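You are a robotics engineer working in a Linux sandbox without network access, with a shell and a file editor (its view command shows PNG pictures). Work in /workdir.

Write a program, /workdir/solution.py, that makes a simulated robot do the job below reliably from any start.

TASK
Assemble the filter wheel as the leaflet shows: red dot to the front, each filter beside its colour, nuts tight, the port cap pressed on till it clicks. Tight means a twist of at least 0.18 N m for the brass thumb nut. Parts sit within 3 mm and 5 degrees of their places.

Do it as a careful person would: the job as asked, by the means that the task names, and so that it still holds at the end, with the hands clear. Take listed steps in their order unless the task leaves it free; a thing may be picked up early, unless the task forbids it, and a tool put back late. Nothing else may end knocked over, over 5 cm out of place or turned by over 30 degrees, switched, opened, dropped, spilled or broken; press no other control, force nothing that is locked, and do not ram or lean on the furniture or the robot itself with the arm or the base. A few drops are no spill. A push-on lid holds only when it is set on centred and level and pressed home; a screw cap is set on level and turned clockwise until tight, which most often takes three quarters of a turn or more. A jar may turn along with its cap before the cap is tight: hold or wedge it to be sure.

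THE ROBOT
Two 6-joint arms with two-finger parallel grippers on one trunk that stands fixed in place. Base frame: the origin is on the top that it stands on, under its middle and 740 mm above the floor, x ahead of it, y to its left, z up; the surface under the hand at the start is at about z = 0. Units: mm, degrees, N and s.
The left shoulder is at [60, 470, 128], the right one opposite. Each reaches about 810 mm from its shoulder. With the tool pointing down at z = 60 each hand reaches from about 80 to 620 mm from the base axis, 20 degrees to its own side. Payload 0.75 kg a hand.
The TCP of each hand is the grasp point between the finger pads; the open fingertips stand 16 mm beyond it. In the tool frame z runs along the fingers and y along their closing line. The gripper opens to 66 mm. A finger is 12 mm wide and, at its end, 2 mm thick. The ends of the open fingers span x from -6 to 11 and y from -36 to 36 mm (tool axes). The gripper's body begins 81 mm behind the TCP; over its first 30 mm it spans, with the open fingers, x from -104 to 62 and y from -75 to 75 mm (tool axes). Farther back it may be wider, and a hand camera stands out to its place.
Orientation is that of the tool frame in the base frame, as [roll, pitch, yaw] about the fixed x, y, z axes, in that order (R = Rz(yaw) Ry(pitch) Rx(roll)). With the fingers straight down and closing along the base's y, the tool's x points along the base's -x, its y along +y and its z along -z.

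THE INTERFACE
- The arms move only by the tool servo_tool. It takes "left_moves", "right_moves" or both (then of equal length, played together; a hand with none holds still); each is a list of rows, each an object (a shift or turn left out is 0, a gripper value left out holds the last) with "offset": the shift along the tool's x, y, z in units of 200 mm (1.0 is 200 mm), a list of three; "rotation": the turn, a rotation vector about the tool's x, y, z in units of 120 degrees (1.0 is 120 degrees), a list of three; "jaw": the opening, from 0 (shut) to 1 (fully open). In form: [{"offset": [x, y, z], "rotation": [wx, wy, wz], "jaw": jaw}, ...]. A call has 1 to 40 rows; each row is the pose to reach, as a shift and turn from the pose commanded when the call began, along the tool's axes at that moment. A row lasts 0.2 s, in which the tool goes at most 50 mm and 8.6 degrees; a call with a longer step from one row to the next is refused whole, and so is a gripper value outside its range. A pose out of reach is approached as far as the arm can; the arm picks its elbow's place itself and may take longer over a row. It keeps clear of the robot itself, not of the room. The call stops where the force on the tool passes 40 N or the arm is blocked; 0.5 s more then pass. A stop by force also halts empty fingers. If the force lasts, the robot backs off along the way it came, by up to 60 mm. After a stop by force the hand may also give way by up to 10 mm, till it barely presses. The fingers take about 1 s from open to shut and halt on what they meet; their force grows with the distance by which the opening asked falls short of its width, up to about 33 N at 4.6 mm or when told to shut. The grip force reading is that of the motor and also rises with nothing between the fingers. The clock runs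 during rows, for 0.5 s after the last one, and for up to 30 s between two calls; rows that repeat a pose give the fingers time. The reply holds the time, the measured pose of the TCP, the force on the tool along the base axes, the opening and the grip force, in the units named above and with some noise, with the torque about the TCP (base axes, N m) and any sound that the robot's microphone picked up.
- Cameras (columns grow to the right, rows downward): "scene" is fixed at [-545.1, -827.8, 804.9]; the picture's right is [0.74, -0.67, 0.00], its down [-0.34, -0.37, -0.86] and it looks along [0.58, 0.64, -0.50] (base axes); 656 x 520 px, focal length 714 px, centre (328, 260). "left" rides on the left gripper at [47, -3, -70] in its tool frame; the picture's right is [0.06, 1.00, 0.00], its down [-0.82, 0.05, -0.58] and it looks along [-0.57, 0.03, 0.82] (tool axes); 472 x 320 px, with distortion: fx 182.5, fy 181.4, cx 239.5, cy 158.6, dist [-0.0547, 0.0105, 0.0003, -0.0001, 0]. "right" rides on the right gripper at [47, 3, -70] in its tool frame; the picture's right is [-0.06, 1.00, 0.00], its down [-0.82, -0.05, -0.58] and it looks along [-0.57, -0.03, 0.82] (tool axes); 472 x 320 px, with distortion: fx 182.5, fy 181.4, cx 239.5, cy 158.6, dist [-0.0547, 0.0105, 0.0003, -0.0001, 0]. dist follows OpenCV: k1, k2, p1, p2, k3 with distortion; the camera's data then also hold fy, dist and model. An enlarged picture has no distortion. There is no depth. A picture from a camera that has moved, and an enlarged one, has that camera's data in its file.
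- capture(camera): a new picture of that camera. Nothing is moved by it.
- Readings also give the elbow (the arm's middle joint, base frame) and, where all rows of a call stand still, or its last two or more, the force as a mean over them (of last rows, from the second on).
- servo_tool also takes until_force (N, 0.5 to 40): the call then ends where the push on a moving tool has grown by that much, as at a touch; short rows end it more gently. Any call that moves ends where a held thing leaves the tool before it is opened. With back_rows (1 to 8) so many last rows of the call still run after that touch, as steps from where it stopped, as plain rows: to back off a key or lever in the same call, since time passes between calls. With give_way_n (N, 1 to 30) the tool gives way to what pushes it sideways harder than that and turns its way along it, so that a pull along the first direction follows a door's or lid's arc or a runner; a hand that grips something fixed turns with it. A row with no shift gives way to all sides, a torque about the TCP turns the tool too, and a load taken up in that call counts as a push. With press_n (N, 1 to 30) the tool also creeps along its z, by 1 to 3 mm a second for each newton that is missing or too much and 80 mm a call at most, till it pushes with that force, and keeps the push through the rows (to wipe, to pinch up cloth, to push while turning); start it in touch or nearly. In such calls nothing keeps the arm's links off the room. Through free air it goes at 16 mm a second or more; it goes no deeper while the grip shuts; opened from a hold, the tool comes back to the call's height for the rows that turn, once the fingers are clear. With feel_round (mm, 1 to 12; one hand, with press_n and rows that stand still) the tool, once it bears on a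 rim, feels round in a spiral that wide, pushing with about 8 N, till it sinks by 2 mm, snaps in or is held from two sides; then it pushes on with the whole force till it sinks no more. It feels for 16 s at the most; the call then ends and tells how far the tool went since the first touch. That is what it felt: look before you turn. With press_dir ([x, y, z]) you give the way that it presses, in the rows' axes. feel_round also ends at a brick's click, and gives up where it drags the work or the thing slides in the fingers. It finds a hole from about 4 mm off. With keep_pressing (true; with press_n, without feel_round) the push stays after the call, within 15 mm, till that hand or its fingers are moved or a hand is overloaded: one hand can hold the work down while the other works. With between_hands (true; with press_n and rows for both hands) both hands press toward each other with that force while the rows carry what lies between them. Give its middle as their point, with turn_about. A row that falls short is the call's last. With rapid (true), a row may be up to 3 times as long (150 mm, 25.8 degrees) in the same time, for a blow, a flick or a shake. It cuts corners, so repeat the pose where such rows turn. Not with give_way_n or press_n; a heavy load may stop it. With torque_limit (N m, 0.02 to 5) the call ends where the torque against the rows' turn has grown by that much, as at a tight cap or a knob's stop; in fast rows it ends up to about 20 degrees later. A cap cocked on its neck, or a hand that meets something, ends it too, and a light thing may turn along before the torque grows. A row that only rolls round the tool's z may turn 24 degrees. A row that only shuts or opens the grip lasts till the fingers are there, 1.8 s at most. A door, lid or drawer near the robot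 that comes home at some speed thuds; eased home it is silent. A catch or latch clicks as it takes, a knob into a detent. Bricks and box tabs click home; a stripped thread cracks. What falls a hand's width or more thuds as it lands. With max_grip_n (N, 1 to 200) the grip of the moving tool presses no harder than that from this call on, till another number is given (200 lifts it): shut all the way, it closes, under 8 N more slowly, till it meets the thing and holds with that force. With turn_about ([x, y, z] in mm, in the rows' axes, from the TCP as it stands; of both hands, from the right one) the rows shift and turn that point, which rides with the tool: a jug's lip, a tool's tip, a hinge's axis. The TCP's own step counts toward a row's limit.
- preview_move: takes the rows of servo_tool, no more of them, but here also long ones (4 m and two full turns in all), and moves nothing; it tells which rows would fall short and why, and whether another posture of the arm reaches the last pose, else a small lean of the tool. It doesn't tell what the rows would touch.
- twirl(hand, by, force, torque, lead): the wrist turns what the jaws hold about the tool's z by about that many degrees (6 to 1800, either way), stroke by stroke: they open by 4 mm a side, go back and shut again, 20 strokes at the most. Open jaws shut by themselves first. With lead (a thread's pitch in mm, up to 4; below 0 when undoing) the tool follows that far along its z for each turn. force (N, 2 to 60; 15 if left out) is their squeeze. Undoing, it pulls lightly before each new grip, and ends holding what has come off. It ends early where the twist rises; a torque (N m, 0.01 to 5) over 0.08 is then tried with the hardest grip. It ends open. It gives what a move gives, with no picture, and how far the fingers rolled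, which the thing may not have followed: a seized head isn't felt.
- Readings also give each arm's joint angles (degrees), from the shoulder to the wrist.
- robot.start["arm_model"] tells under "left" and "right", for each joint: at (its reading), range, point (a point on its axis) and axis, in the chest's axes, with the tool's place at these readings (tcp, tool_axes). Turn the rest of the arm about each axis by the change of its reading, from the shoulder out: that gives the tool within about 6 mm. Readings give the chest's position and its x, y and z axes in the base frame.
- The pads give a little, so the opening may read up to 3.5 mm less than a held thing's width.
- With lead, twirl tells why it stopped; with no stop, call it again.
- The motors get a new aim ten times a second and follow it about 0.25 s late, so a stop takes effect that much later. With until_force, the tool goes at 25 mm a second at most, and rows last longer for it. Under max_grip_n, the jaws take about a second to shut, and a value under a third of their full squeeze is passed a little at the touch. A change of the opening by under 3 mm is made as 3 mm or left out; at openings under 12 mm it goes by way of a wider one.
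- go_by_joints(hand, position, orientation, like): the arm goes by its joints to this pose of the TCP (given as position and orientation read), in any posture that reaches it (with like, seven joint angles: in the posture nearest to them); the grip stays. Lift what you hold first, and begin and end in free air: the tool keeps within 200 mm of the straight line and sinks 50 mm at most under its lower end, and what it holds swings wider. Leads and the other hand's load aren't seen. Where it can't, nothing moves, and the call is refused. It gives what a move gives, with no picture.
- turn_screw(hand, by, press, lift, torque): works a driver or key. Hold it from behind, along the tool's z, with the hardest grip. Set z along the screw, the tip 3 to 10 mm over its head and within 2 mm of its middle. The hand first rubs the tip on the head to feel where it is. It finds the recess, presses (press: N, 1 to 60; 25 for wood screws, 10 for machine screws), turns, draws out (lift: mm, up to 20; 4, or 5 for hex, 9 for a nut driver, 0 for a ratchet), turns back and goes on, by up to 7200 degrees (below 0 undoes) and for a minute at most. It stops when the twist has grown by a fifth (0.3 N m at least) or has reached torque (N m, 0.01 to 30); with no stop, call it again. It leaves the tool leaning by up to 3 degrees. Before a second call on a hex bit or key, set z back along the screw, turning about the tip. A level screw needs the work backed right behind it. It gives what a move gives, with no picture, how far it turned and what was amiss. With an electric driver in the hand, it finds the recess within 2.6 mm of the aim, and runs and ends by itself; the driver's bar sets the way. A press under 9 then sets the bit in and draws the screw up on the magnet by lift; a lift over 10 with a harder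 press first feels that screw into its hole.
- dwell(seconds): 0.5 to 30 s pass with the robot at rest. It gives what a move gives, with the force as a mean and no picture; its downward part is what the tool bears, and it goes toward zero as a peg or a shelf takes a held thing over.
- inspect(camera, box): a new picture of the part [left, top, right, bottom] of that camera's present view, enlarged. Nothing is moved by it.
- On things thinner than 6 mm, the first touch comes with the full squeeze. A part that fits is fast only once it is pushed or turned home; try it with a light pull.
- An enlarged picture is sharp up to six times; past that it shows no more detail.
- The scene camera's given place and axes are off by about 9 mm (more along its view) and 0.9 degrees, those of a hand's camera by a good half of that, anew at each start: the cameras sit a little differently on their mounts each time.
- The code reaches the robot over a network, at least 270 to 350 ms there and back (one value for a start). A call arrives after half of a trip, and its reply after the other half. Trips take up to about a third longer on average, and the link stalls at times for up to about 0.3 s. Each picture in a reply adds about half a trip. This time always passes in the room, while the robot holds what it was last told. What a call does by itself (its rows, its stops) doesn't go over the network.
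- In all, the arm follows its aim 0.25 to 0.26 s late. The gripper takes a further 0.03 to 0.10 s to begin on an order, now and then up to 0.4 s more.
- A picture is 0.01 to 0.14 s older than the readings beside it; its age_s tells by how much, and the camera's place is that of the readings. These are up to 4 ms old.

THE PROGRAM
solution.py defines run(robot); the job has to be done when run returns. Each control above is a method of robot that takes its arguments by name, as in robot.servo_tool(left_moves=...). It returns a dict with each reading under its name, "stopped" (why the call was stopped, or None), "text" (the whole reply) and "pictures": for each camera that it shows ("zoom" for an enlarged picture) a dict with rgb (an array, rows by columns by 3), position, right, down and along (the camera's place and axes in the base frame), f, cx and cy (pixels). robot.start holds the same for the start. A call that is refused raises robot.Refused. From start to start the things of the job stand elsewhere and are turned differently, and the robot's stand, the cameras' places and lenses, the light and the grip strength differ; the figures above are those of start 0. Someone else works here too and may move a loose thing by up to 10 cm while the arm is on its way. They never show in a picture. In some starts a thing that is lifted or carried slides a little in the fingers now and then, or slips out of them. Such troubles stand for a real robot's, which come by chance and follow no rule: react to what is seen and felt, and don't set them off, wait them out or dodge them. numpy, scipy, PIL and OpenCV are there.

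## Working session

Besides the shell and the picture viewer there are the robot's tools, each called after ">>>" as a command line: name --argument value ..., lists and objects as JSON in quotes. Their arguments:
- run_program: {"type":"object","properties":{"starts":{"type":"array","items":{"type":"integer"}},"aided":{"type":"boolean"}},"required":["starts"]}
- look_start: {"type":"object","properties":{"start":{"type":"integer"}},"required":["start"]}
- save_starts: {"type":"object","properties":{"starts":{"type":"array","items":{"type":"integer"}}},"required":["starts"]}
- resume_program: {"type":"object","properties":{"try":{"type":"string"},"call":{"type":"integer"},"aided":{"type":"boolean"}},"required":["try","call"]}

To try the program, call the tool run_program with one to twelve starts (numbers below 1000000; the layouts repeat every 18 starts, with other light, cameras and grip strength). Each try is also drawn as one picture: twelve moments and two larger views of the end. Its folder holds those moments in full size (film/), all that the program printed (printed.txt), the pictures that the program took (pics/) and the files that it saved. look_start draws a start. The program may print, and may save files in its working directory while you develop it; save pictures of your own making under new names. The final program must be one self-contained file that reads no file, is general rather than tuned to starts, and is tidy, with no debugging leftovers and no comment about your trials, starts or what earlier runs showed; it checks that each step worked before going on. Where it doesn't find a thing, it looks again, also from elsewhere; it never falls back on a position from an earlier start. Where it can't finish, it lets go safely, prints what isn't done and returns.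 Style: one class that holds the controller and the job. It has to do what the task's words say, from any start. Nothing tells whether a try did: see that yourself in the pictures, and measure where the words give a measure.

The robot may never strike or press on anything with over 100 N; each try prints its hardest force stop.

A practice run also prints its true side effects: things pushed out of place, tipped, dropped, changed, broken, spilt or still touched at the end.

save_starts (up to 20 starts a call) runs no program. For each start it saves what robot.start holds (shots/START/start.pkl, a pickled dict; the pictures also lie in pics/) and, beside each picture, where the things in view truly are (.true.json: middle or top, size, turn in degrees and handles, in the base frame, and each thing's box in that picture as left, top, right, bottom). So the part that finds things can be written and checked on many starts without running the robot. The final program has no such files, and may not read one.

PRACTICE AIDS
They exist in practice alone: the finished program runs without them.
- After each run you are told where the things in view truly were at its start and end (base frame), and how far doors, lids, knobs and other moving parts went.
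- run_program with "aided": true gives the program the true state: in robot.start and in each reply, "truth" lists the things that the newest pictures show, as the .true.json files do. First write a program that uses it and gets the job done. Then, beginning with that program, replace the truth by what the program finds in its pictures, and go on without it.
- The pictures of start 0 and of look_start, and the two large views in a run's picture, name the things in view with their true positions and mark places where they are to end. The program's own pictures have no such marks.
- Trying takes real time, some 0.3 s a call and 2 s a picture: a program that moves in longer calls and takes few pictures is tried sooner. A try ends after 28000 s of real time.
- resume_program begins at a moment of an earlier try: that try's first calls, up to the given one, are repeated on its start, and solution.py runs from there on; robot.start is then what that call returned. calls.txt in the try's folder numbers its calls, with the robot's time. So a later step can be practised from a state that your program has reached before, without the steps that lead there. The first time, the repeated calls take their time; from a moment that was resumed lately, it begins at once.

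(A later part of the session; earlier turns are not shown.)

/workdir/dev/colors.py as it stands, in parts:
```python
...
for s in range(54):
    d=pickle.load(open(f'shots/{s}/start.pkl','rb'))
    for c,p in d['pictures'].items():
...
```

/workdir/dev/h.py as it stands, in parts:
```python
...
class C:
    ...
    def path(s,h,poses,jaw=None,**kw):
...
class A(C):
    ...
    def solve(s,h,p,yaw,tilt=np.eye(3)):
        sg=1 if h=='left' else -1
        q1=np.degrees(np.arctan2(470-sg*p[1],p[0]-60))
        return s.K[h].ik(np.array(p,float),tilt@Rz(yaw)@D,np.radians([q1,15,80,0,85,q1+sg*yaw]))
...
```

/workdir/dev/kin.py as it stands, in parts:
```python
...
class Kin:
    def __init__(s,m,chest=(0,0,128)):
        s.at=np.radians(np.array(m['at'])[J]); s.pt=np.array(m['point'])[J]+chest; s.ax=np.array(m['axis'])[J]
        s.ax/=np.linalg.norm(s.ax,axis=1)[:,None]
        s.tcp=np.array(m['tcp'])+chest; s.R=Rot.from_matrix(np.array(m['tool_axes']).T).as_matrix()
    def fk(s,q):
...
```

View /tmp/a.png

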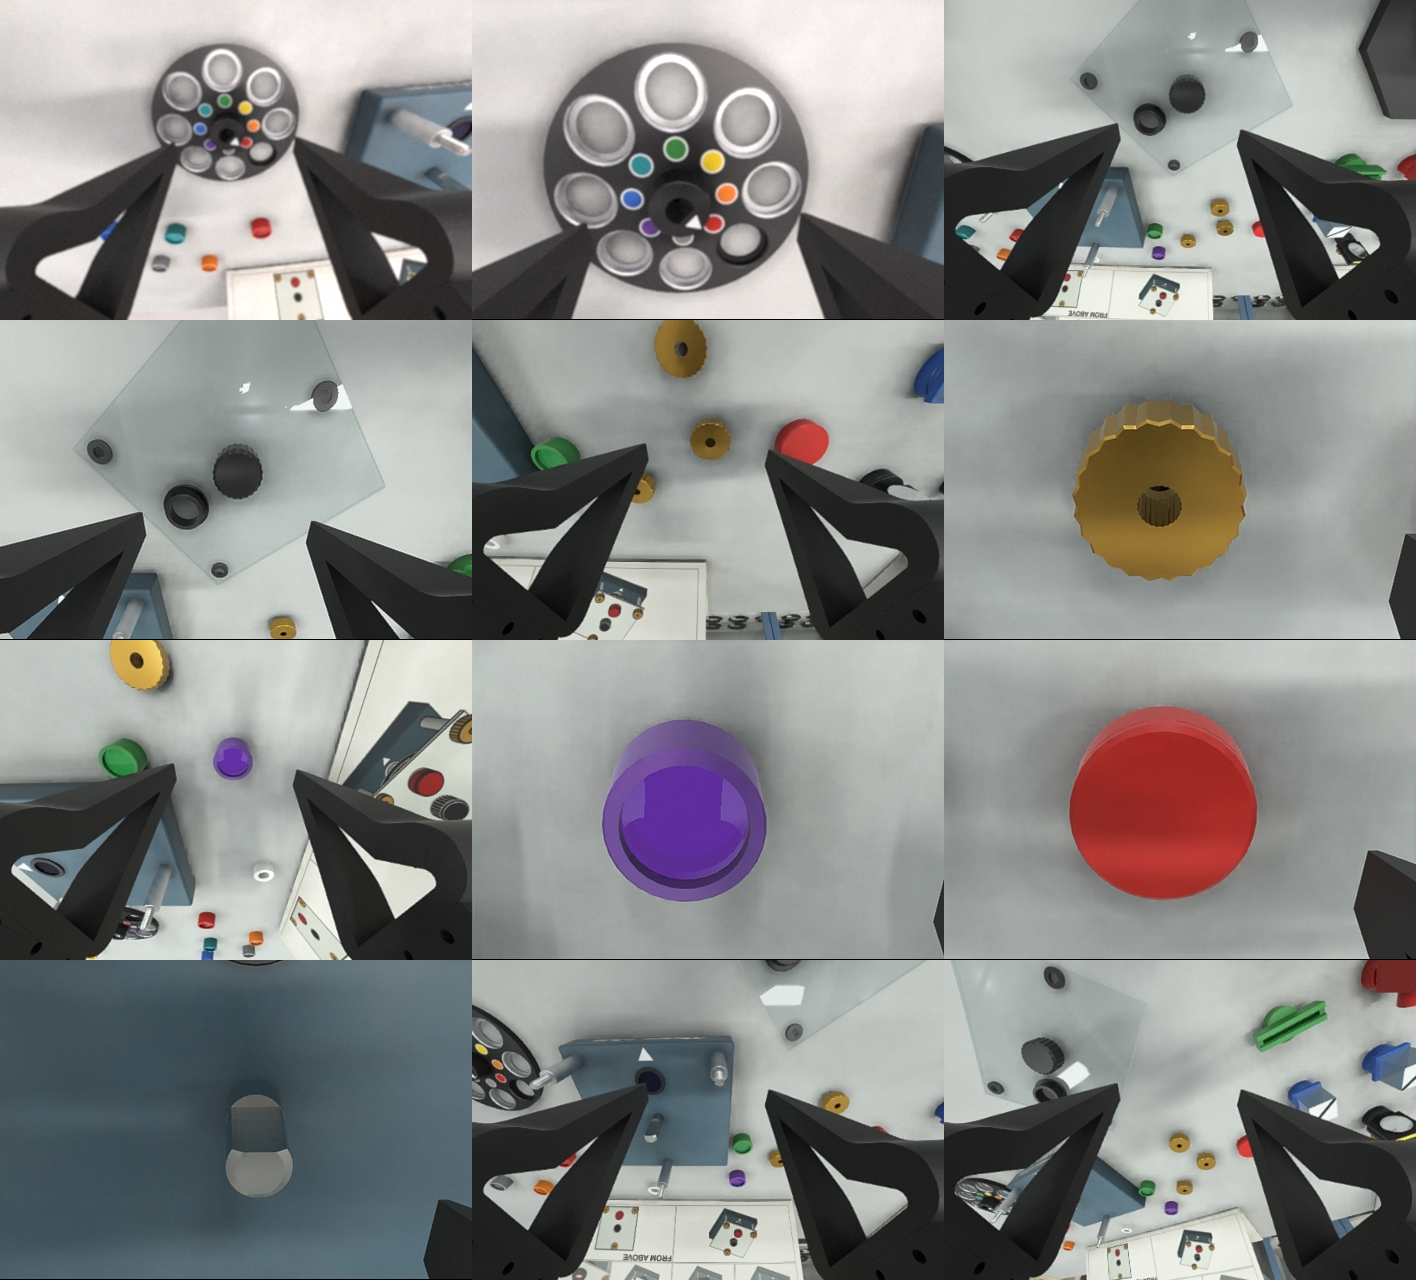

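```bash
cd /workdir; cat > dev/truth.py <<'E'
import json,glob,numpy as np
def truth(s):
    o=[]
    for k in (s%18,s%18+18,s%18+36):
        for f in glob.glob(f'/workdir/shots/{k}/pics/*.true.json'):
            for t in json.load(open(f))['things']:
                if 'centre' in t and not any(t['name']==u['name'] and np.linalg.norm(np.subtract(t['centre'],u['centre']))<8 for u in o): o.append(t)
    return o
JOB=('filter cell','thumb nut','port cap','thrust bush','pocket wheel','wheel cover')
def job(s): return [t for t in truth(s) if any(k in t['name'] for k in JOB)]
E
cat > /tmp/v.py <<'E'
import sys; sys.path[:0]=['dev','.']
from truth import *
import pickle
for s in range(18):
    T=job(s); P=np.array([t['centre'][:2] for t in T]); R=np.array([t['size'][0]/2 for t in T])
    d=np.minimum(np.hypot(P[:,0]-60,P[:,1]-470),np.hypot(P[:,0]-60,P[:,1]+470))
    G=np.linalg.norm(P[:,None]-P,axis=2)-R[:,None]-R+np.eye(len(P))*999
    lf=[(t['centre'],t['size'],t['yaw']) for t in truth(s) if 'leaf' in t['name'] and abs(t['centre'][1])<300]
    w=[t for t in T if 'pocket' in t['name']][0];c=[t for t in T if 'cover' in t['name']][0]
    print(s,len(T),'far',np.sort(d)[-3:].round(),'near',d.min().round(),'orig',np.hypot(*P.T).min().round(),'gap',G.min().round(),'W',w['centre'][:2],'C',c['centre'][:2],lf[:1])
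L=pickle.load(open('runs/010_start22/log.pkl','rb')); r=L[5][2]; print({k:v for k,v in r.items() if k not in('pictures','_state')}); print(L[0][2]['arm_model']['left']['range'])
print(sorted({t['name'] for s in range(18) for t in truth(s)}))
E
python3 /tmp/v.py
```

```text
0 15 far [529. 570. 598.] near 259.0 orig 112.0 gap 33.0 W [311.0, -110.0] C [165.0, 233.0] []
1 15 far [506. 508. 596.] near 232.0 orig 261.0 gap 27.0 W [248.0, -110.0] C [138.0, 221.0] [([602.0, 64.0, 133.0], [420.0, 193.0, 265.0], -91.0)]
2 15 far [487. 571. 604.] near 260.0 orig 121.0 gap 34.0 W [168.0, -95.0] C [191.0, 244.0] [([600.0, 107.0, 133.0], [420.0, 193.0, 265.0], -89.0)]
3 15 far [540. 555. 597.] near 233.0 orig 180.0 gap 52.0 W [306.0, -140.0] C [137.0, 241.0] [([599.0, 75.0, 133.0], [420.0, 193.0, 265.0], -90.0)]
4 15 far [475. 520. 570.] near 256.0 orig 171.0 gap 28.0 W [225.0, -92.0] C [235.0, 269.0] [([599.0, 75.0, 133.0], [420.0, 193.0, 265.0], -90.0)]
5 15 far [509. 584. 586.] near 290.0 orig 201.0 gap 27.0 W [252.0, -146.0] C [98.0, 183.0] [([601.0, 122.0, 133.0], [420.0, 193.0, 265.0], -90.0)]
6 15 far [528. 533. 578.] near 224.0 orig 183.0 gap 21.0 W [289.0, -253.0] C [167.0, 178.0] []
7 15 far [529. 574. 578.] near 156.0 orig 170.0 gap 23.0 W [179.0, -180.0] C [270.0, 175.0] []
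8 15 far [494. 517. 566.] near 229.0 orig 159.0 gap 37.0 W [152.0, -82.0] C [163.0, 265.0] [([599.0, 75.0, 133.0], [420.0, 193.0, 265.0], -90.0)]
9 15 far [530. 533. 598.] near 121.0 orig 139.0 gap 36.0 W [219.0, -314.0] C [226.0, 64.0] []
10 15 far [538. 551. 559.] near 228.0 orig 210.0 gap 34.0 W [233.0, -99.0] C [243.0, 289.0] [([601.0, 77.0, 133.0], [420.0, 193.0, 265.0], -90.0)]
11 15 far [500. 506. 588.] near 262.0 orig 133.0 gap 26.0 W [186.0, -110.0] C [169.0, 232.0] [([600.0, 76.0, 133.0], [420.0, 193.0, 265.0], -90.0)]
12 15 far [527. 555. 558.] near 239.0 orig 149.0 gap 30.0 W [206.0, -218.0] C [229.0, 100.0] []
13 15 far [523. 549. 592.] near 239.0 orig 205.0 gap 28.0 W [241.0, -302.0] C [205.0, 83.0] []
14 15 far [489. 537. 544.] near 267.0 orig 97.0 gap 21.0 W [200.0, -101.0] C [257.0, 290.0] [([600.0, 77.0, 133.0], [420.0, 193.0, 265.0], -90.0)]
15 15 far [487. 563. 576.] near 231.0 orig 163.0 gap 40.0 W [149.0, -66.0] C [142.0, 254.0] [([597.0, 95.0, 133.0], [420.0, 193.0, 265.0], -91.0)]
16 15 far [487. 502. 504.] near 255.0 orig 104.0 gap 27.0 W [261.0, -86.0] C [238.0, 287.0] [([605.0, 103.0, 133.0], [420.0, 193.0, 265.0], -90.0)]
17 15 far [528. 537. 552.] near 256.0 orig 160.0 gap 27.0 W [151.0, -53.0] C [106.0, 218.0] [([599.0, 75.0, 133.0], [420.0, 193.0, 265.0], -90.0)]
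{'stopped': None, 'text': "clock: 9.4\nleft_position: [267.4, 139.8, 110.8]\nleft_orientation: [176.5, 5.2, 107.2]\nleft_ft_force: [-3.0, 4.9, 0.1]\nleft_mean force: [-2.75, 4.7, -0.52]\nleft_ft_torque: [0.1, 0.11, 0.05]\nleft_finger_gap: 66.0\nleft_gripper_force: 0.1\nleft_joint angles: [58.9, 6.0, 0.0, 105.7, -2.4, 62.5, -12.7]\nleft_elbow: [107.1, 391.9, 420.1]\nright_position: [250.8, -428.1, 198.6]\nright_orientation: [179.5, 0.1, -179.8]\nright_ft_force: [3.4, 1.0, 2.4]\nright_mean force: [3.18, 1.55, 2.7]\nright_ft_torque: [-0.08, 0.17, 0.0]\nright_finger_gap: 66.0\nright_gripper_force: 0.1\nright_joint angles: [11.9, -31.2, 0.0, 124.5, 0.5, 86.6, 11.7]\nright_elbow: [-42.2, -492.0, 415.0]\nleft joints allow a turn about the tool's z of: [160.0, -180.0]\nchest position: [-0.0, -0.1, 127.9]\nchest axes: [[1.0, 0.0, 0.0], [0.0, 1.0, 0.0], [0.0, 0.0, 1.0]]", 'clock': 9.4, 'left_position': [267.4, 139.8, 110.8], 'left_orientation': [176.5, 5.2, 107.2], 'left_ft_force': [-3.0, 4.9, 0.1], 'left_mean force': [-2.75, 4.7, -0.52], 'left_ft_torque': [0.1, 0.11, 0.05], 'left_finger_gap': 66.0, 'left_gripper_force': 0.1, 'left_joint angles': [58.9, 6.0, 0.0, 105.7, -2.4, 62.5, -12.7], 'left_elbow': [107.1, 391.9, 420.1], 'right_position': [250.8, -428.1, 198.6], 'right_orientation': [179.5, 0.1, -179.8], 'right_ft_force': [3.4, 1.0, 2.4], 'right_mean force': [3.18, 1.55, 2.7], 'right_ft_torque': [-0.08, 0.17, 0.0], 'right_finger_gap': 66.0, 'right_gripper_force': 0.1, 'right_joint angles': [11.9, -31.2, 0.0, 124.5, 0.5, 86.6, 11.7], 'right_elbow': [-42.2, -492.0, 415.0], "left joints allow a turn about the tool's z of": [160.0, -180.0], 'chest position': [-0.0, -0.1, 127.9], 'chest axes': [[1.0, 0.0, 0.0], [0.0, 1.0, 0.0], [0.0, 0.0, 1.0]], '_real': 2.2285399436950684, '_cmd':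 (array([268.38308066, 136.84542908, 110.00457499]), array([[-0.28604539,  0.95441391,  0.08527671],
       [ 0.95347328,  0.29234378, -0.07364655],
       [-0.09521941,  0.06024281, -0.99363176]])), '_qc': array([ 1.02983422,  0.11248274,  1.83711196, -0.04011819,  1.08571627,
       -0.2305594 ])}
[[-175.0, 175.0], [-104.0, 70.0], [0.0, 0.0], [2.0, 178.0], [-175.0, 175.0], [-105.0, 126.0], [-175.0, 175.0]]
['beam splitter head', 'blue filter cell', 'brass thumb nut', 'clear wheel cover', 'filter wheel leaflet', 'green filter cell', 'grey filter cell', 'interferometer leaflet', 'mirror head', 'new flashlamp', 'orange filter cell', 'pocket wheel', 'port cap', 'purple filter cell', 'red filter cell', 'screen clip', 'teal filter cell', 'thrust bush', 'yellow filter cell']
```

```bash
mkdir -p /workdir/src && cd /workdir && cat > src/a_geo.py <<'E'
"""Assemble the filter wheel: bush, pocket wheel, eight cells, cover, three nuts, port cap.

Both arms are first calibrated against the base of the filter wheel, seen by their hand cameras.
Every part is then found by its look, measured by fitting its edges, picked up, measured again
in the fingers, set on its seat, and checked there.

Lengths are in mm and poses are 4 x 4 matrices. The origin of a part is the middle of its
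underside. That of the base is the foot of its shaft, and its front lies toward -x.
"""
import cv2
import numpy as np
from scipy.optimize import least_squares
from scipy.spatial.transform import Rotation


# ---------------------------------------------------------------- poses

def frame(position=(0, 0, 0), turn=(0, 0, 0)):
    """The pose with this position and this rotation vector (degrees)."""
    pose = np.eye(4)
    pose[:3, :3] = cv2.Rodrigues(np.radians(np.asarray(turn, float)))[0]
    pose[:3, 3] = position
    return pose


def yawed(angle, position=(0, 0, 0)):
    return frame(position, (0, 0, angle))


def invert(pose):
    inverse = np.eye(4)
    inverse[:3, :3] = pose[:3, :3].T
    inverse[:3, 3] = -pose[:3, :3].T @ pose[:3, 3]
    return inverse


def transform(pose, points):
    return np.asarray(points, float) @ pose[:3, :3].T + pose[:3, 3]


def difference(origin, pose):
    """Shift and rotation vector (degrees) from origin to pose, along the axes of origin."""
    step = invert(origin) @ pose
    return np.r_[step[:3, 3], Rotation.from_matrix(step[:3, :3]).as_rotvec(degrees=True)]


def yaw_of(pose):
    return np.degrees(np.arctan2(-pose[0, 1], pose[1, 1]))


def tilt_of(pose):
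    return np.degrees(np.arccos(min(abs(pose[2, 2]), 1.0)))


def wrap(angle):
    return (angle + 180) % 360 - 180


def downward(position, yaw, lean=0):
    """The tool pointing down; at yaw 0 its camera looks ahead, and a lean swings it that way."""
    return yawed(yaw, position) @ frame(turn=(0, 180 - lean, 0))


def span(limit, step):
    return np.arange(-int(limit / step), int(limit / step) + 1) * step


def grid(xs, ys, zs):
    return np.stack(np.meshgrid(xs, ys, zs, indexing="ij"), -1).reshape(-1, 3).astype(float)


# ---------------------------------------------------------------- shapes
# An edge point is a row (x, y, z, tangent). A solid is an upright cylinder (x, y, foot, top, r).

def ring(x, y, z, radius, count=24):
    angle = (np.arange(count) + 0.5) * 2 * np.pi / count
    cos, sin, zero = np.cos(angle), np.sin(angle), np.zeros(count)
    return np.c_[x + radius * cos, y + radius * sin, z + zero, -sin, cos, zero]


def line(start, end, count):
    way = np.subtract(end, start, dtype=float)
    share = (np.arange(count)[:, None] + 1) / (count + 1)
    return np.c_[start + share * way, np.tile(way / np.linalg.norm(way), (count, 1))]


def triangle(tip, back, half_width, z):
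    corners = [(tip, 0, z), (back, half_width, z), (back, -half_width, z)]
    return np.vstack([line(corners[i - 1], corners[i], 4) for i in range(3)])


def hidden(points, eye, solids):
    """Which of the points lie behind one of the solids."""
    ray = eye - points
    behind = np.zeros(len(points), bool)
    for x, y, foot, top, radius in solids:
        enter = np.maximum((foot - points[:, 2]) / ray[:, 2], 0)
        leave = (top - points[:, 2]) / ray[:, 2]
        start = points[:, :2] - (x, y)
        nearest = -(start * ray[:, :2]).sum(1) / ((ray[:, :2] ** 2).sum(1) + 1e-9)
        nearest = np.clip(nearest, enter, np.maximum(leave, enter))
        miss = np.linalg.norm(start + nearest[:, None] * ray[:, :2], axis=1)
        behind |= (leave > enter + 1e-4) & (miss < radius - 0.03)
    return behind


def outline(eye, solids, marks=(), screens=()):
    """The edge points of the solids and the marks that the eye sees; screens only hide."""
    edges = list(marks)
    for x, y, foot, top, radius in solids:
        count = int(np.clip(3 * radius, 12, 64))
        edges += [ring(x, y, top, radius, count), ring(x, y, foot, radius, count)]
        toward = np.arctan2(eye[1] - y, eye[0] - x)
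        aside = np.arccos(min(radius / np.hypot(eye[0] - x, eye[1] - y), 1))
        for angle in (toward - aside, toward + aside) if aside > 0 else ():
            flank = (x + radius * np.cos(angle), y + radius * np.sin(angle))
            edges.append(line((*flank, foot), (*flank, top), int(np.clip((top - foot) / 3, 1, 8))))
    edges = np.vstack(edges)
    return edges[~hidden(edges[:, :3], eye, [*solids, *screens])]


TABLE_TO_BASE = 24.0
POSTS = ((-62.0, 62.0), (-62.0, -62.0), (68.0, 0.0))
POST_TOP, STUD_TOP, SHAFT_TOP = 34.9, 49.65, 32.4
POST_SOLIDS = [solid for x, y in POSTS
               for solid in ((x, y, 0, POST_TOP, 5.96), (x, y, POST_TOP, STUD_TOP - 1, 2.98))]
SHAFT_SOLID = (0, 0, 0, SHAFT_TOP - 1.4, 5.9)
PORT_X = -42.0


def base_edges(eye, screens=()):
    marks = [ring(PORT_X, 0, 1.26, 14.1), ring(PORT_X, 0, 1.26, 10.21),
             triangle(-72.9, -61.4, 6.66, 0)]
    marks += [ring(x, y, STUD_TOP, 1.92, 8) for x, y in POSTS]
    marks += [line((x, -72, -1.93), (x, 72, -1.93), 20) for x in (-75.7, 79.5) if eye[0] / x < 1]
    marks += [line((-72, y, -1.93), (74, y, -1.93), 20) for y in (-75.55, 75.55) if eye[1] / y < 1]
    return outline(eye, [*POST_SOLIDS, SHAFT_SOLID], marks, screens)


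FINGER_CORNERS = np.array([(9, 0, 16), (9, 1.4, 16), (14.4, 11.9, -10), (-1.2, 0, 16),
                           (-19.4, 4.9, -40), (14.3, 28.6, -30), (-22, 5, -55),
                           (17, 60, -45), (-22, 60, -55)])


def finger_corners(gap):
    return [(FINGER_CORNERS + (0, gap / 2, 0)) * (1, side, 1) for side in (1, -1)]


def finger_edges(gap):
    return np.vstack([line(corners[a], corners[b], count) for corners in finger_corners(gap)
                      for a, b, count in ((0, 3, 8), (1, 2, 22), (3, 4, 22))])


# ---------------------------------------------------------------- pictures
# A view is a picture as the robot gives it, with "pose" (where its camera truly was), "blind"
# (the pixels that show the fingers or what they hold) and "pixels" (the picture as floats).

def camera_pose(picture):
    pose = frame(picture["position"])
    axes = np.array([picture["right"], picture["down"], picture["along"]]).T
    pose[:3, :3] = Rotation.from_matrix(axes).as_matrix()
    return pose


def project(view, points):
    """Column and row of points that are given in the camera's frame."""
    flat = points[..., :2] / np.maximum(points[..., 2:], 1e-3)
    if "dist" in view:
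        k1, k2, p1, p2, k3 = view["dist"]
        x, y = flat[..., 0], flat[..., 1]
        square = np.minimum(x * x + y * y, 4)
        gain = 1 + square * (k1 + square * (k2 + square * k3))
        flat = np.stack([x * gain + 2 * p1 * x * y + p2 * (square + 2 * x * x),
                         y * gain + p1 * (square + 2 * y * y) + 2 * p2 * x * y], -1)
    pixels = flat * (view["f"], view.get("fy", view["f"])) + (view["cx"] - 0.5, view["cy"] - 0.5)
    return np.clip(pixels, -3e4, 3e4)


def paint(view, mask, points):
    """Fill the convex hull of points that are given in the camera's frame."""
    hull = cv2.convexHull(project(view, points).round().astype(np.int32))
    return cv2.fillConvexPoly(mask, hull, 1)


def lookup(view, image, pixels):
    """The image's values at the pixels, and which of the pixels are in open sight."""
    size = np.array(view["blind"].shape[::-1])
    index = pixels.round().astype(int).clip(0, size - 1)
    rows, columns = index[..., 1], index[..., 0]
    inside = ((index > 2) & (index < size - 3)).all(-1)
    return image[rows, columns], inside & ~view["blind"][rows, columns]


def edge_normals(view, seen, edges):
    points = transform(seen, edges[:, :3])
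    pixels = project(view, points)
    along = project(view, points + 0.1 * edges[:, 3:] @ seen[:3, :3].T) - pixels
    along /= np.linalg.norm(along, axis=1)[:, None] + 1e-9
    return pixels, np.c_[along[:, 1], -along[:, 0]]


def sweep(view, shape, pose, shifts, turns=((0, 0, 0),), blur=1.5):
    """Of these shifts and turns of the pose, the one that lays the shape best on edges."""
    smooth = cv2.GaussianBlur(view["pixels"], (0, 0), blur)
    slopes = np.stack([cv2.Sobel(smooth, -1, 1, 0), cv2.Sobel(smooth, -1, 0, 1)], -1) * blur
    best_score, best = -1.0, pose
    for turn in turns:
        turned = pose @ frame(turn=turn)
        seen = invert(view["pose"]) @ turned
        edges = shape(invert(seen)[:3, 3])
        edges = edges[::1 + len(edges) // 200]
        normals = edge_normals(view, seen, edges)[1]
        slope, clear = lookup(view, slopes,
                              project(view, transform(seen, edges[:, :3] + shifts[:, None])))
        across = np.linalg.norm(np.einsum("spcd,pd->spc", slope, normals), axis=-1)
        scores = (np.minimum(across, 100) * clear).sum(1)
        if scores.max() > best_score:
            best_score, best = scores.max(), turned @ frame(shifts[scores.argmax()])
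    return best


def nearest_edges(view, pixels, normals, reach):
    """How far along each normal the nearest clear edge lies (NaN where there is none)."""
    steps = np.arange(-reach - 1.5, reach + 1.51, 0.5)
    profile = 0
    for aside in (-1, 0, 1):
        spots = pixels[:, None] + steps[:, None] * normals[:, None]
        spots = (spots + aside * normals[:, None, ::-1] * (-1, 1)).astype(np.float32)
        profile = profile + cv2.remap(view["pixels"], spots[..., 0], spots[..., 1],
                                      cv2.INTER_CUBIC, borderMode=cv2.BORDER_REPLICATE) / 3
    rise = profile[:, 4:] - profile[:, :-4] + profile[:, 3:-1] - profile[:, 1:-3]
    rise, steps = np.linalg.norm(rise, axis=2), steps[3:-3]
    before, at, after = rise[:, :-2], rise[:, 1:-1], rise[:, 2:]
    peak = (at > before) & (at >= after) & (at > 18)
    merit = peak * np.minimum(at, 120) * np.exp(-0.5 * (steps / (0.6 * reach)) ** 2)
    best = np.arange(len(pixels)), merit.argmax(1)
    bend = np.minimum(before[best] - 2 * at[best] + after[best], -1e-6)
    offsets = steps[best[1]] + 0.25 * (before[best] - after[best]) / bend
    return np.where(peak.any(1), offsets, np.nan)


def fit(view, shape, pose, spread, reaches=(5, 3, 2, 2)):
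    """Refine a pose that is good to within spread (3 shifts, 3 turns) on the shape's edges.

    Gives the pose, the share of the edge points in sight that match, and the information matrix.
    """
    guess, stiffness = pose, np.diag(np.asarray(spread, float) ** -2)
    to_camera = invert(view["pose"])
    for reach in reaches:
        edges = shape(invert(to_camera @ pose)[:3, 3])
        pixels, normals = edge_normals(view, to_camera @ pose, edges)
        clear = lookup(view, view["blind"], pixels)[1]
        if clear.sum() < 20:
            return guess, 0.0, np.zeros((6, 6))
        offsets = nearest_edges(view, pixels[clear], normals[clear], reach)
        found = np.flatnonzero(clear)[np.isfinite(offsets)]
        points, normals = edges[found, :3], normals[found]
        aims = (pixels[found] * normals).sum(1) + offsets[np.isfinite(offsets)]
        for _ in range(4):
            here, *nudged = [
                (project(view, transform(to_camera @ pose, points + nudge)) * normals).sum(1)
                for nudge in np.vstack([np.zeros(3), np.eye(3) * 0.01])]
            slope = (np.array(nudged) - here).T / 0.01
            slope = np.c_[slope, np.radians(np.cross(points, slope))]
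            misses = aims - here
            weighted = slope.T / (1 + (4 * misses / reach) ** 2)
            information = weighted @ slope
            step = np.linalg.solve(information + stiffness,
                                   weighted @ misses - stiffness @ difference(guess, pose))
            pose = pose @ frame(step[:3], step[3:])
    return pose, (abs(misses) < 0.45 * reaches[-1]).sum() / clear.sum(), information
E
cat > /tmp/v.py <<'E'
import sys,pickle,time; sys.path[:0]=['src','dev','.']
from a_geo import *
np.set_printoptions(precision=2,suppress=True,linewidth=200)
O={'left':[],'right':[]}; t=time.time()
for s in range(54):
    r=pickle.load(open(f'shots/{s}/start.pkl','rb'))
    for h in O:
        p=r['pictures'][h]; tool=frame(r[h+'_position'],Rotation.from_euler('xyz',r[h+'_orientation'],degrees=True).as_rotvec(degrees=True))
        X=invert(tool)@camera_pose(p); v=dict(p,pose=X,pixels=p['rgb'].astype('f4'),blind=np.zeros(p['rgb'].shape[:2],bool))
        sh=lambda e:finger_edges(66)
        P=sweep(v,sh,np.eye(4),grid(span(9,1.5),span(9,1.5),span(16,2))@X[:3,:3].T)
        P,q,I=fit(v,sh,P,[5,5,5,1,1,1])
        O[h].append(np.r_[difference(X,invert(P)@X),q])
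print(time.time()-t)
for h,o in O.items():
    o=np.array(o); print(h,o.mean(0),o.std(0),abs(o).max(0),np.sort(o[:,6])[:8])
E
python3 /tmp/v.py
```

```text
8.552229404449463
left [ 0.28 -1.81 -3.32 -0.2   0.13 -0.13  0.99] [3.24 3.18 6.32 0.33 0.31 0.3  0.01] [ 8.58  9.37 19.78  1.11  0.91  0.86  1.  ] [0.95 0.96 0.97 0.97 0.97 0.97 0.98 0.98]
right [-0.25 -0.4  -3.03 -0.23 -0.2   0.1   0.99] [3.2  3.01 5.72 0.23 0.3  0.27 0.01] [ 7.16  8.6  19.91  0.79  0.87  0.7   1.  ] [0.96 0.96 0.97 0.97 0.97 0.97 0.98 0.98]
```

```bash
cd /workdir && cat > src/c_ctl.py <<'E'


# ---------------------------------------------------------------- the robot

HANDS = ("left", "right")
SIDE = {"left": 1, "right": -1}
DRIVEN = [0, 1, 3, 4, 5, 6]        # the joints of the seven read that move
WRIST_TO_TCP = 200.0
ARM_REACH = 597.0                  # shoulder to wrist, with the elbow still a little bent
ROLL_LIMIT = 166.0
FULL_GAP = 66.0
FINGERTIP = 16.0
# A joint stops short of its aim: by its friction's PLAY against its last way, and by SAG.
PLAY = np.array([0.19, 0.78, 0.46, 0.18, 0.28, 0.65])
SAG = np.array([0.0, 0.37, 0.0, 0.0, 0.24, 0.0])


class FilterWheelJob:
    """Holds the calibrated controller of both arms, and does the job with it."""

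    def __init__(self, robot):
        self.robot = robot
        self.reading = robot.start
        self.chain, self.mount, self.shoulder = {}, {}, {}
        self.faults = {hand: np.zeros(12) for hand in HANDS}
        self.aim, self.way, self.trim = {}, {}, {}
        chest = np.array(robot.start["chest position"])
        for hand in HANDS:
            model = {key: np.array(robot.start["arm_model"][hand][key])
                     for key in ("at", "point", "axis", "tcp", "tool_axes")}
            axes = model["axis"][DRIVEN]
            tool = frame(model["tcp"] + chest)
            tool[:3, :3] = Rotation.from_matrix(model["tool_axes"].T).as_matrix()
            self.chain[hand] = (model["at"][DRIVEN], model["point"][DRIVEN] + chest,
                                axes / np.linalg.norm(axes, axis=1)[:, None], tool)
            self.shoulder[hand] = model["point"][1] + chest
            self.mount[hand] = (invert(self.read_pose(hand))
                                @ camera_pose(robot.start["pictures"][hand]))
            self.forget_aim(hand)
        self.base = None
        self.sightings = []

    # ------------------------------------------------------------ kinematics

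    def forward(self, hand, joints):
        """The tool's pose at these joint angles, and how it moves per degree of each."""
        rest, points, axes, tool = self.chain[hand]
        pose, lines = np.eye(4), []
        for angle, point, axis in zip(joints - rest, points, axes):
            lines.append((transform(pose, point), pose[:3, :3] @ axis))
            step = frame(turn=axis * angle)
            step[:3, 3] = point - step[:3, :3] @ point
            pose = pose @ step
        pose = pose @ tool
        points, axes = np.array(lines).swapaxes(0, 1)
        return pose, np.vstack([np.radians(np.cross(axes, pose[:3, 3] - points)).T, axes.T])

    def inverse(self, hand, pose, joints):
        for _ in range(25):
            here, slope = self.forward(hand, joints)
            miss = (difference(here, pose).reshape(2, 3) @ here[:3, :3].T).ravel()
            step = np.linalg.solve(slope, miss)
            joints = joints + step.clip(-12, 12)
            if abs(step).max() < 1e-3:
                break
        return joints

    def wrist_offset(self, hand, pose):
        return transform(pose, (0, 0, -WRIST_TO_TCP)) - self.shoulder[hand]

    def posture(self, hand, pose):
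        """The joint readings at which the tool truly has this pose; None if there are none."""
        wrist = self.wrist_offset(hand, pose)
        if not 110 < np.linalg.norm(wrist) <= ARM_REACH:
            return None
        waist = np.degrees(np.arctan2(-SIDE[hand] * wrist[1], wrist[0]))
        guess = np.array([waist, 15, 80, 0, 85, waist + SIDE[hand] * yaw_of(pose)])
        joints = wrap(self.inverse(hand, pose, guess) - self.faults[hand][:6])
        return joints if abs(joints[[0, 3, 5]]).max() < ROLL_LIMIT else None

    def within_reach(self, hand, pose):
        """The pose, drawn in toward the shoulder at the same height if it lies too far out."""
        wrist = self.wrist_offset(hand, pose)
        most = np.sqrt((ARM_REACH - 0.5) ** 2 - wrist[2] ** 2)
        excess = max(1 - most / np.linalg.norm(wrist[:2]), 0)
        return frame((*-excess * wrist[:2], 0)) @ pose

    def read_pose(self, hand):
        turn = Rotation.from_euler("xyz", self.reading[hand + "_orientation"], degrees=True)
        return frame(self.reading[hand + "_position"], turn.as_rotvec(degrees=True))

    def joints(self, hand, read_pose=None):
        """The joint readings, refined by the finer reading of the pose."""
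        rough = np.array(self.reading[hand + "_joint angles"])[DRIVEN]
        return self.inverse(hand, self.read_pose(hand) if read_pose is None else read_pose, rough)

    def tool(self, hand, joints=None):
        """Where the tool truly is (or would be at these joint readings)."""
        joints = self.joints(hand) if joints is None else joints
        return self.forward(hand, joints + self.faults[hand][:6])[0]

    def true_mount(self, hand):
        return self.mount[hand] @ frame(self.faults[hand][6:9], self.faults[hand][9:])

    def gap(self, hand):
        return self.reading[hand + "_finger_gap"]

    # ------------------------------------------------------------ motion

    def forget_aim(self, hand):
        """Begin afresh from the reading, after the robot has set the motors' aim by itself."""
        self.way[hand], self.trim[hand] = np.zeros(6), -SAG
        self.aim[hand] = self.joints(hand) - SAG

    def servo(self, hand, aims, gap=None, **options):
        """Give the motors these aims, one to a row."""
        for first in range(0, len(aims), 20):
            batch = aims[first:first + 20]
            origin = self.forward(hand, self.aim[hand])[0]
            steps = [difference(origin, self.forward(hand, aim)[0]) for aim in batch]
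            rows = [{"offset": (step[:3] / 200).tolist(), "rotation": (step[3:] / 120).tolist()}
                    for step in steps]
            if gap is not None:
                rows[0]["jaw"] = float(np.clip(gap / FULL_GAP, 0, 1))
            self.reading = self.robot.servo_tool(**{hand + "_moves": rows}, **options)
            self.aim[hand] = batch[-1]
            if self.reading["stopped"]:
                self.forget_aim(hand)
                break

    def follow(self, hand, path, gap=None, free=True, **options):
        """Run through these joint readings, leading each joint by its play.

        After a move through free air, what is left of the lag is learnt for the next one.
        """
        aims, last = [], self.joints(hand)
        for joints in path:
            moving = abs(joints - last) > 0.012
            self.way[hand] = np.where(moving, np.sign(joints - last), self.way[hand])
            last = np.where(moving, joints, last)
            aims.append(joints + self.way[hand] * PLAY + self.trim[hand])
        first = abs(difference(*(self.forward(hand, aim)[0] for aim in (self.aim[hand], aims[0]))))
        count = int(max(np.linalg.norm(first[:3]) / 45, np.linalg.norm(first[3:]) / 8)) + 1
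        aims[:1] = np.linspace(self.aim[hand], aims[0], count + 1)[1:]
        self.servo(hand, aims + aims[-1:], gap, **options)
        if free and not self.reading["stopped"]:
            self.trim[hand] = self.aim[hand] - self.joints(hand) - self.way[hand] * PLAY

    def move(self, hand, pose, stride=28.0, **options):
        """Go to the pose along a straight line, by stride mm a row."""
        start, end = self.joints(hand), self.posture(hand, pose)
        if end is None:
            raise RuntimeError(f"the {hand} arm cannot reach {pose[:3, 3].round()}")
        origin = self.tool(hand, start)[:3, 3]
        shares = np.linspace(0, 1, 9)
        swing = [self.tool(hand, start + share * (end - start)) for share in shares]
        turn = 8 * max(np.linalg.norm(difference(*pair)[3:]) for pair in zip(swing, swing[1:]))
        count = int(max(np.linalg.norm(pose[:3, 3] - origin) / stride, turn / 6)) + 1
        path = []
        for share in np.arange(1, count) / count:
            joints = start + share * (end - start) + self.faults[hand][:6]
            between = self.forward(hand, joints)[0]
            between[:3, 3] = origin + share * (pose[:3, 3] - origin)
            between = self.within_reach(hand, between)
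            path.append(self.inverse(hand, between, joints) - self.faults[hand][:6])
        self.follow(hand, path + [end], **options)

    # ------------------------------------------------------------ seeing

    def look(self, camera, around=None):
        """A view by this camera; enlarged so as just to hold the points around, if given."""
        box = None if around is None else self.box_around(camera, around)
        reply = (self.robot.capture(camera=camera) if box is None
                 else self.robot.inspect(camera=camera, box=box))
        view = dict(next(iter(reply["pictures"].values())))
        view["pixels"] = view["rgb"].astype(np.float32)
        view["pose"] = camera_pose(view)
        blind = np.zeros(view["rgb"].shape[:2], np.uint8)
        if camera in HANDS:
            # An enlarged picture may be aimed off the camera's axis; that turn is kept.
            view["joints"] = self.joints(camera)
            view["aside"] = invert(self.read_pose(camera) @ self.mount[camera]) @ view["pose"]
            if box is None:
                view["joints"] = self.joints(camera, view["pose"] @ invert(self.mount[camera]))
                view["aside"] = np.eye(4)
            view["mount"] = self.true_mount(camera) @ view["aside"]
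            view["pose"] = self.tool(camera, view["joints"]) @ view["mount"]
            for corners in finger_corners(self.gap(camera)):
                paint(view, blind, transform(invert(view["mount"]), corners))
        margin = int(3 + view["f"] / 100)
        view["blind"] = cv2.dilate(blind, np.ones((margin, margin))) > 0
        return view

    def box_around(self, hand, points):
        picture = self.robot.start["pictures"][hand]
        size = np.array(picture["rgb"].shape[1::-1])
        camera = self.tool(hand) @ self.true_mount(hand)
        pixels = project(picture, transform(invert(camera), points)).clip(0, size)
        share = max(((np.ptp(pixels, axis=0) + 10) / size).max(), 1 / 6)
        if share > 0.8:
            return None
        corner = (pixels.min(0) + pixels.max(0) - share * size) / 2
        corner = corner.clip(0, size * (1 - share))
        return [int(value) for value in (*corner, *corner + share * size)]
E
cat > /tmp/v.py <<'E'
import sys,pickle,time; sys.path[:0]=['src','dev','.']
from a_geo import *
np.set_printoptions(precision=4,suppress=True,linewidth=200)
L=pickle.load(open('runs/010_start22/log.pkl','rb'))
n=0
for i,(nm,k,r,t) in enumerate(L):
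    if nm=='inspect' and n<4:
        n+=1; a=list(L[i-1][2]['pictures'].values())[0]; b=r['pictures']['zoom']; print(k,{x:y for x,y in b.items() if x!='rgb'},difference(camera_pose(a),camera_pose(b)), {x:y for x,y in a.items() if x!='rgb'} if n==2 else '')
print(L[0][2]['arm_model']['left'])
E
python3 /tmp/v.py
```

```text
{'camera': 'scene', 'box': [207, 269, 373, 400]} {'position': array([-316.4,  664.9, 1050.7]), 'right': array([-0.7419, -0.6705,  0.    ]), 'down': array([-0.4789,  0.5298, -0.6999]), 'along': array([ 0.4693, -0.5193, -0.7142]), 'f': 2823.0, 'cx': 478.2, 'cy': -34.4, 'age_s': 0.107} [0. 0. 0. 0. 0. 0.] 
{'camera': 'left', 'box': [78, 20, 390, 231]} {'position': array([244.6, 187.9, 175.3]), 'right': array([0.9326, 0.3565, 0.0559]), 'down': array([ 0.2376, -0.7231,  0.6486]), 'along': array([ 0.2717, -0.5916, -0.7591]), 'f': 259.1, 'cx': 244.5, 'cy': 210.6, 'age_s': 0.114} [0. 0. 0. 0. 0. 0.] {'position': array([244.6, 187.9, 175.3]), 'right': array([0.9326, 0.3565, 0.0559]), 'down': array([ 0.2376, -0.7231,  0.6486]), 'along': array([ 0.2717, -0.5916, -0.7591]), 'f': 182.5, 'cx': 239.5, 'cy': 158.6, 'fy': 181.4, 'dist': array([-0.0547,  0.0105,  0.0003, -0.0001,  0.    ]), 'model': 'radial', 'age_s': 0.12}
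{'camera': 'left', 'box': [96, 48, 371, 234]} {'position': array([197.7,  64.6, 198.3]), 'right': array([-0.5069,  0.862 ,  0.0004]), 'down': array([0.7212, 0.4238, 0.5479]), 'along': array([ 0.4722,  0.2781, -0.8365]), 'f': 297.3, 'cx': 246.6, 'cy': 190.3, 'age_s': 0.109} [ 0.      0.      0.      0.     -0.0024 -0.0016] 
{'camera': 'left', 'box': [92, 66, 374, 258]} {'position': array([206.8, 192.1, 178. ]), 'right': array([ 0.7094,  0.7047, -0.0154]), 'down': array([ 0.5839, -0.5752,  0.5729]), 'along': array([ 0.3949, -0.4155, -0.8194]), 'f': 287.7, 'cx': 247.1, 'cy': 153.7, 'age_s': 0.099} [0. 0. 0. 0. 0. 0.] 
{'at': [54.29, 30.39, 0.0, 43.42, 0.03, 107.24, 53.88], 'range': [[-175.0, 175.0], [-104.0, 70.0], [0.0, 0.0], [2.0, 178.0], [-175.0, 175.0], [-105.0, 126.0], [-175.0, 175.0]], 'point': [[60.0, 470.0, -48.0], [60.0, 470.0, 0.0], [60.0, 470.0, 0.0], [178.6, 305.1, 228.7], [290.7, 149.1, 284.4], [346.7, 71.1, 312.3], [345.6, 72.6, 207.6]], 'axis': [[0.0, 0.0, -1.0], [0.812, 0.5837, 0.0], [0.0, 0.0, 0.0], [0.812, 0.5837, 0.0], [-0.5605, 0.7798, -0.2787], [0.8121, 0.5835, -0.0006], [0.0112, -0.0146, 0.9998]], 'slides': [False, False, False, False, False, False, False], 'tcp': [344.6, 74.0, 112.6], 'tool_axes': [[-0.9999, 0.0065, 0.0105], [0.0067, 0.9999, 0.0145], [-0.0104, 0.0146, -0.9998]]}
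```

```bash
cd /workdir && python3 - <<'E'
s=open('src/c_ctl.py').read()
a=s.index('        blind = np.zeros(view["rgb"]'); b=s.index('    def box_around')
s=s[:a]+'''        view["camera"] = camera
        blind = np.zeros(view["rgb"].shape[:2], np.uint8)
        if camera in HANDS:
            view["joints"] = self.joints(camera, view["pose"] @ invert(self.mount[camera]))
            view["pose"] = self.camera_at(camera, view["joints"])
            for corners in finger_corners(self.gap(camera)):
                paint(view, blind, transform(invert(self.true_mount(camera)), corners))
        margin = int(5 + view["f"] / 100)
        view["blind"] = cv2.dilate(blind, np.ones((margin, margin))) > 0
        return view

    def camera_at(self, hand, joints=None):
        return self.tool(hand, joints) @ self.true_mount(hand)

'''+s[b:]
s=s.replace('''        camera = self.tool(hand) @ self.true_mount(hand)
        pixels = project(picture, transform(invert(camera), points)).clip(0, size)
''','''        pixels = project(picture, transform(invert(self.camera_at(hand)), points)).clip(0, size)
''')
s+='''
    # ------------------------------------------------------------ calibration

    def sight_fingers(self, view):
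        """Measure where the camera sits on the hand, by the open fingers in its picture."""
        hand = view["camera"]
        mount, edges = self.true_mount(hand), finger_edges(self.gap(hand))
        view = dict(view, pose=mount, blind=np.zeros_like(view["blind"]))
        shifts = grid(span(12, 1.5), span(12, 1.5), span(24, 2)) @ mount[:3, :3].T
        tool = sweep(view, lambda eye: edges, np.eye(4), shifts)
        tool, match, information = fit(view, lambda eye: edges, tool, (5, 5, 5, 1, 1, 1))
        if match > 0.8:
            self.sightings.append((hand, None, invert(mount) @ tool, weights(information)))
            self.faults[hand][6:] = difference(self.mount[hand], invert(tool) @ mount)
        return match > 0.8

    def sight_base(self, hand, doubt):
        """Measure the base from where the hand is, when it is known to within doubt mm."""
        view = self.look(hand)
        shifts = grid(span(doubt, 3), span(doubt, 3), [0])
        base = sweep(view, base_edges, self.base, shifts, grid([0], [0], span(doubt / 3, 3)))
        base = fit(view, base_edges, base, (8, 8, 8, 3, 3, 3), (7, 5, 3, 2))[0]
        view = self.look(hand, transform(base, grid((-78, 80), (-78, 78), (0, 40))))
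        base, match, information = fit(view, base_edges, base, (8, 8, 8, 3, 3, 3), (3, 2, 2))
        if match > 0.65:
            seen = invert(view["pose"]) @ base
            self.sightings.append((hand, view["joints"], seen, weights(information)))
        return match > 0.65

    def adjust(self):
        """Find the joint offsets, camera mounts and base pose that explain all sightings."""
        usual = np.tile([3, 1, 1, 3, 3, 3, 4, 4, 7, 0.5, 0.5, 0.5], 2)

        def misses(values):
            self.faults = dict(zip(HANDS, values[:24].reshape(2, 12).copy()))
            self.base = yawed(values[26], (*values[24:26], TABLE_TO_BASE))
            rows = [weight @ (difference(np.eye(4), self.true_mount(hand) @ seen) if joints is None
                              else difference(self.base, self.camera_at(hand, joints) @ seen))
                    for hand, joints, seen, weight in self.sightings]
            return np.concatenate([*rows, values[:24] / usual, (values[24:] - start[24:]) / 50])

        start = np.r_[(*self.faults.values(), self.base[:2, 3], yaw_of(self.base))]
        misses(least_squares(misses, start, loss="soft_l1", ftol=1e-4).x)

    def calibrate(self, hand):
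        """Look at the base from all round, from near and from far, till the arm is known."""
        home = yaw_toward(self.base[:2, 3] - self.shoulder[hand][:2])
        count = 0
        for turn, back, height, lean in ((0, 210, 170, 10), (0, 50, 140, 0), (70, 40, 130, 0),
                                         (140, 20, 140, 0), (-70, 40, 130, 0), (-140, 20, 140, 0),
                                         (30, 150, 125, 0), (-30, 20, 200, -8)):
            over = yawed(home + turn, (*self.base[:2, 3], height))
            pose = self.within_reach(hand, downward(transform(over, (-back, 0, 0)), home + turn, lean))
            self.move(hand, pose)
            if self.sight_base(hand, 42 if count < 2 else 15):
                count += 1
                self.adjust()
        if count < 4:
            raise RuntimeError(f"the {hand} camera does not make out the base")

    def park(self, hand):
        self.move(hand, downward((230, SIDE[hand] * 430, 220), 0))

    def find_base(self, views):
        """The rough pose of the base: the square of the table that most looks slate blue."""
        spots = grid(np.arange(80, 540, 4), span(400, 4), [TABLE_TO_BASE]).reshape(115, -1, 3)
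        votes, looks = 0, 0.5
        for view in views:
            hue, saturation, value = colours(view)
            slate = (abs(hue - 205) < 18) & (saturation > 0.2) & (value < 0.8)
            pixels = project(view, transform(invert(view["pose"]), spots))
            slate, clear = lookup(view, slate, pixels)
            votes, looks = votes + (slate & clear), looks + clear
        share = cv2.blur(cv2.blur(votes / looks, (38, 38)), (9, 9))
        if share.max() < 0.2:
            raise RuntimeError("the base of the filter wheel is not in sight")
        return frame(spots.reshape(-1, 3)[share.argmax()])
'''
open('src/c_ctl.py','w').write(s)
s=open('src/a_geo.py').read()
s=s.replace('''def tilt_of''','''def yaw_toward(way):
    return np.degrees(np.arctan2(way[1], way[0]))


def tilt_of''')
s+='''

def weights(information):
    """The matrix that scales the miss of a fitted pose to its standard deviations."""
    spread = np.linalg.inv(information + 1e-4 * np.eye(6)) + np.diag([0.2] * 3 + [0.08] * 3) ** 2
    return np.linalg.cholesky(np.linalg.inv(spread)).T


def table_points(view, height=0.0):
    """For each pixel, the point at this height that it shows."""
    rows, columns = np.indices(view["blind"].shape) + 0.5
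    flat = np.stack([(columns - view["cx"]) / view["f"],
                     (rows - view["cy"]) / view.get("fy", view["f"])], -1)
    bent = flat
    for _ in range(4 if "dist" in view else 0):
        square = (flat ** 2).sum(-1, keepdims=True)
        flat = bent / (1 + square * (view["dist"][0] + square * view["dist"][1]))
    rays = np.dstack([flat, np.ones_like(rows)]) @ view["pose"][:3, :3].T
    eye = view["pose"][:3, 3]
    return eye + rays * (height - eye[2]) / np.minimum(rays[..., 2:], -1e-3)


def colours(view):
    """Hue, saturation and value of each pixel, taking the table round about as white."""
    points = table_points(view)
    table = ~view["blind"] & (abs(points[..., 0] - 280) < 260) & (abs(points[..., 1]) < 520)
    pixels = cv2.GaussianBlur(view["pixels"], (0, 0), 0.7)
    white = np.percentile(pixels[table], 70, axis=0)
    return cv2.split(cv2.cvtColor((pixels / white).astype(np.float32), cv2.COLOR_RGB2HSV))
'''
open('src/a_geo.py','w').write(s)
E
cat > dev/rec.py <<'E'
import pickle,time
class Rec:
    """wraps the robot, appends every call to log.pkl"""
    def __init__(s,robot):
        s._r=robot; s.start=robot.start; s.Refused=robot.Refused; s.f=open('log.pkl','wb'); s.n=0; s.put(('start',{},robot.start))
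    def put(s,x): pickle.dump(x,s.f); s.f.flush()
    def __getattr__(s,n):
        f=getattr(s._r,n)
        def g(**k):
            r=f(**k); s.n+=1; s.put((n,k,r)); return r
        return g
def load(run):
    f=open(run+'/log.pkl','rb')
    while True:
        try: yield pickle.load(f)
        except EOFError: return
E
cat > /tmp/foot.py <<'E'

import sys,pickle,time; sys.path.insert(0,'/workdir/dev')
from rec import Rec
def slim(v): return {k:x for k,x in v.items() if k!='pixels'}
def run(robot):
    np.set_printoptions(precision=2,suppress=True,linewidth=200)
    j=FilterWheelJob(Rec(robot)); V=[]
    for h in HANDS: j.park(h); assert j.sight_fingers(j.look(h))
    fing={h:j.faults[h].copy() for h in HANDS}
    V.append(j.look('scene'))
    for h in HANDS:
        for x,y in ((110,230),(260,230),(410,230),(500,330)):
            j.move(h,j.within_reach(h,downward((x,SIDE[h]*y,220),0))); V.append(j.look(h))
        j.park(h)
    j.base=b0=j.find_base(V[1:])
    for h in HANDS:
        j.calibrate(h); j.park(h)
    for v in V[1:]: v['pose']=j.camera_at(v['camera'],v['joints'])
    print(len(j.sightings),b0[:2,3],j.base[:2,3],round(yaw_of(j.base),1),round(time.process_time()))
    r=j.robot; j.robot=None; pickle.dump((j.__dict__,[slim(v) for v in V],fing),open('data.pkl','wb'))
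E
cat src/a_geo.py src/c_ctl.py /tmp/foot.py > solution.py
```

```text
(no output)
```

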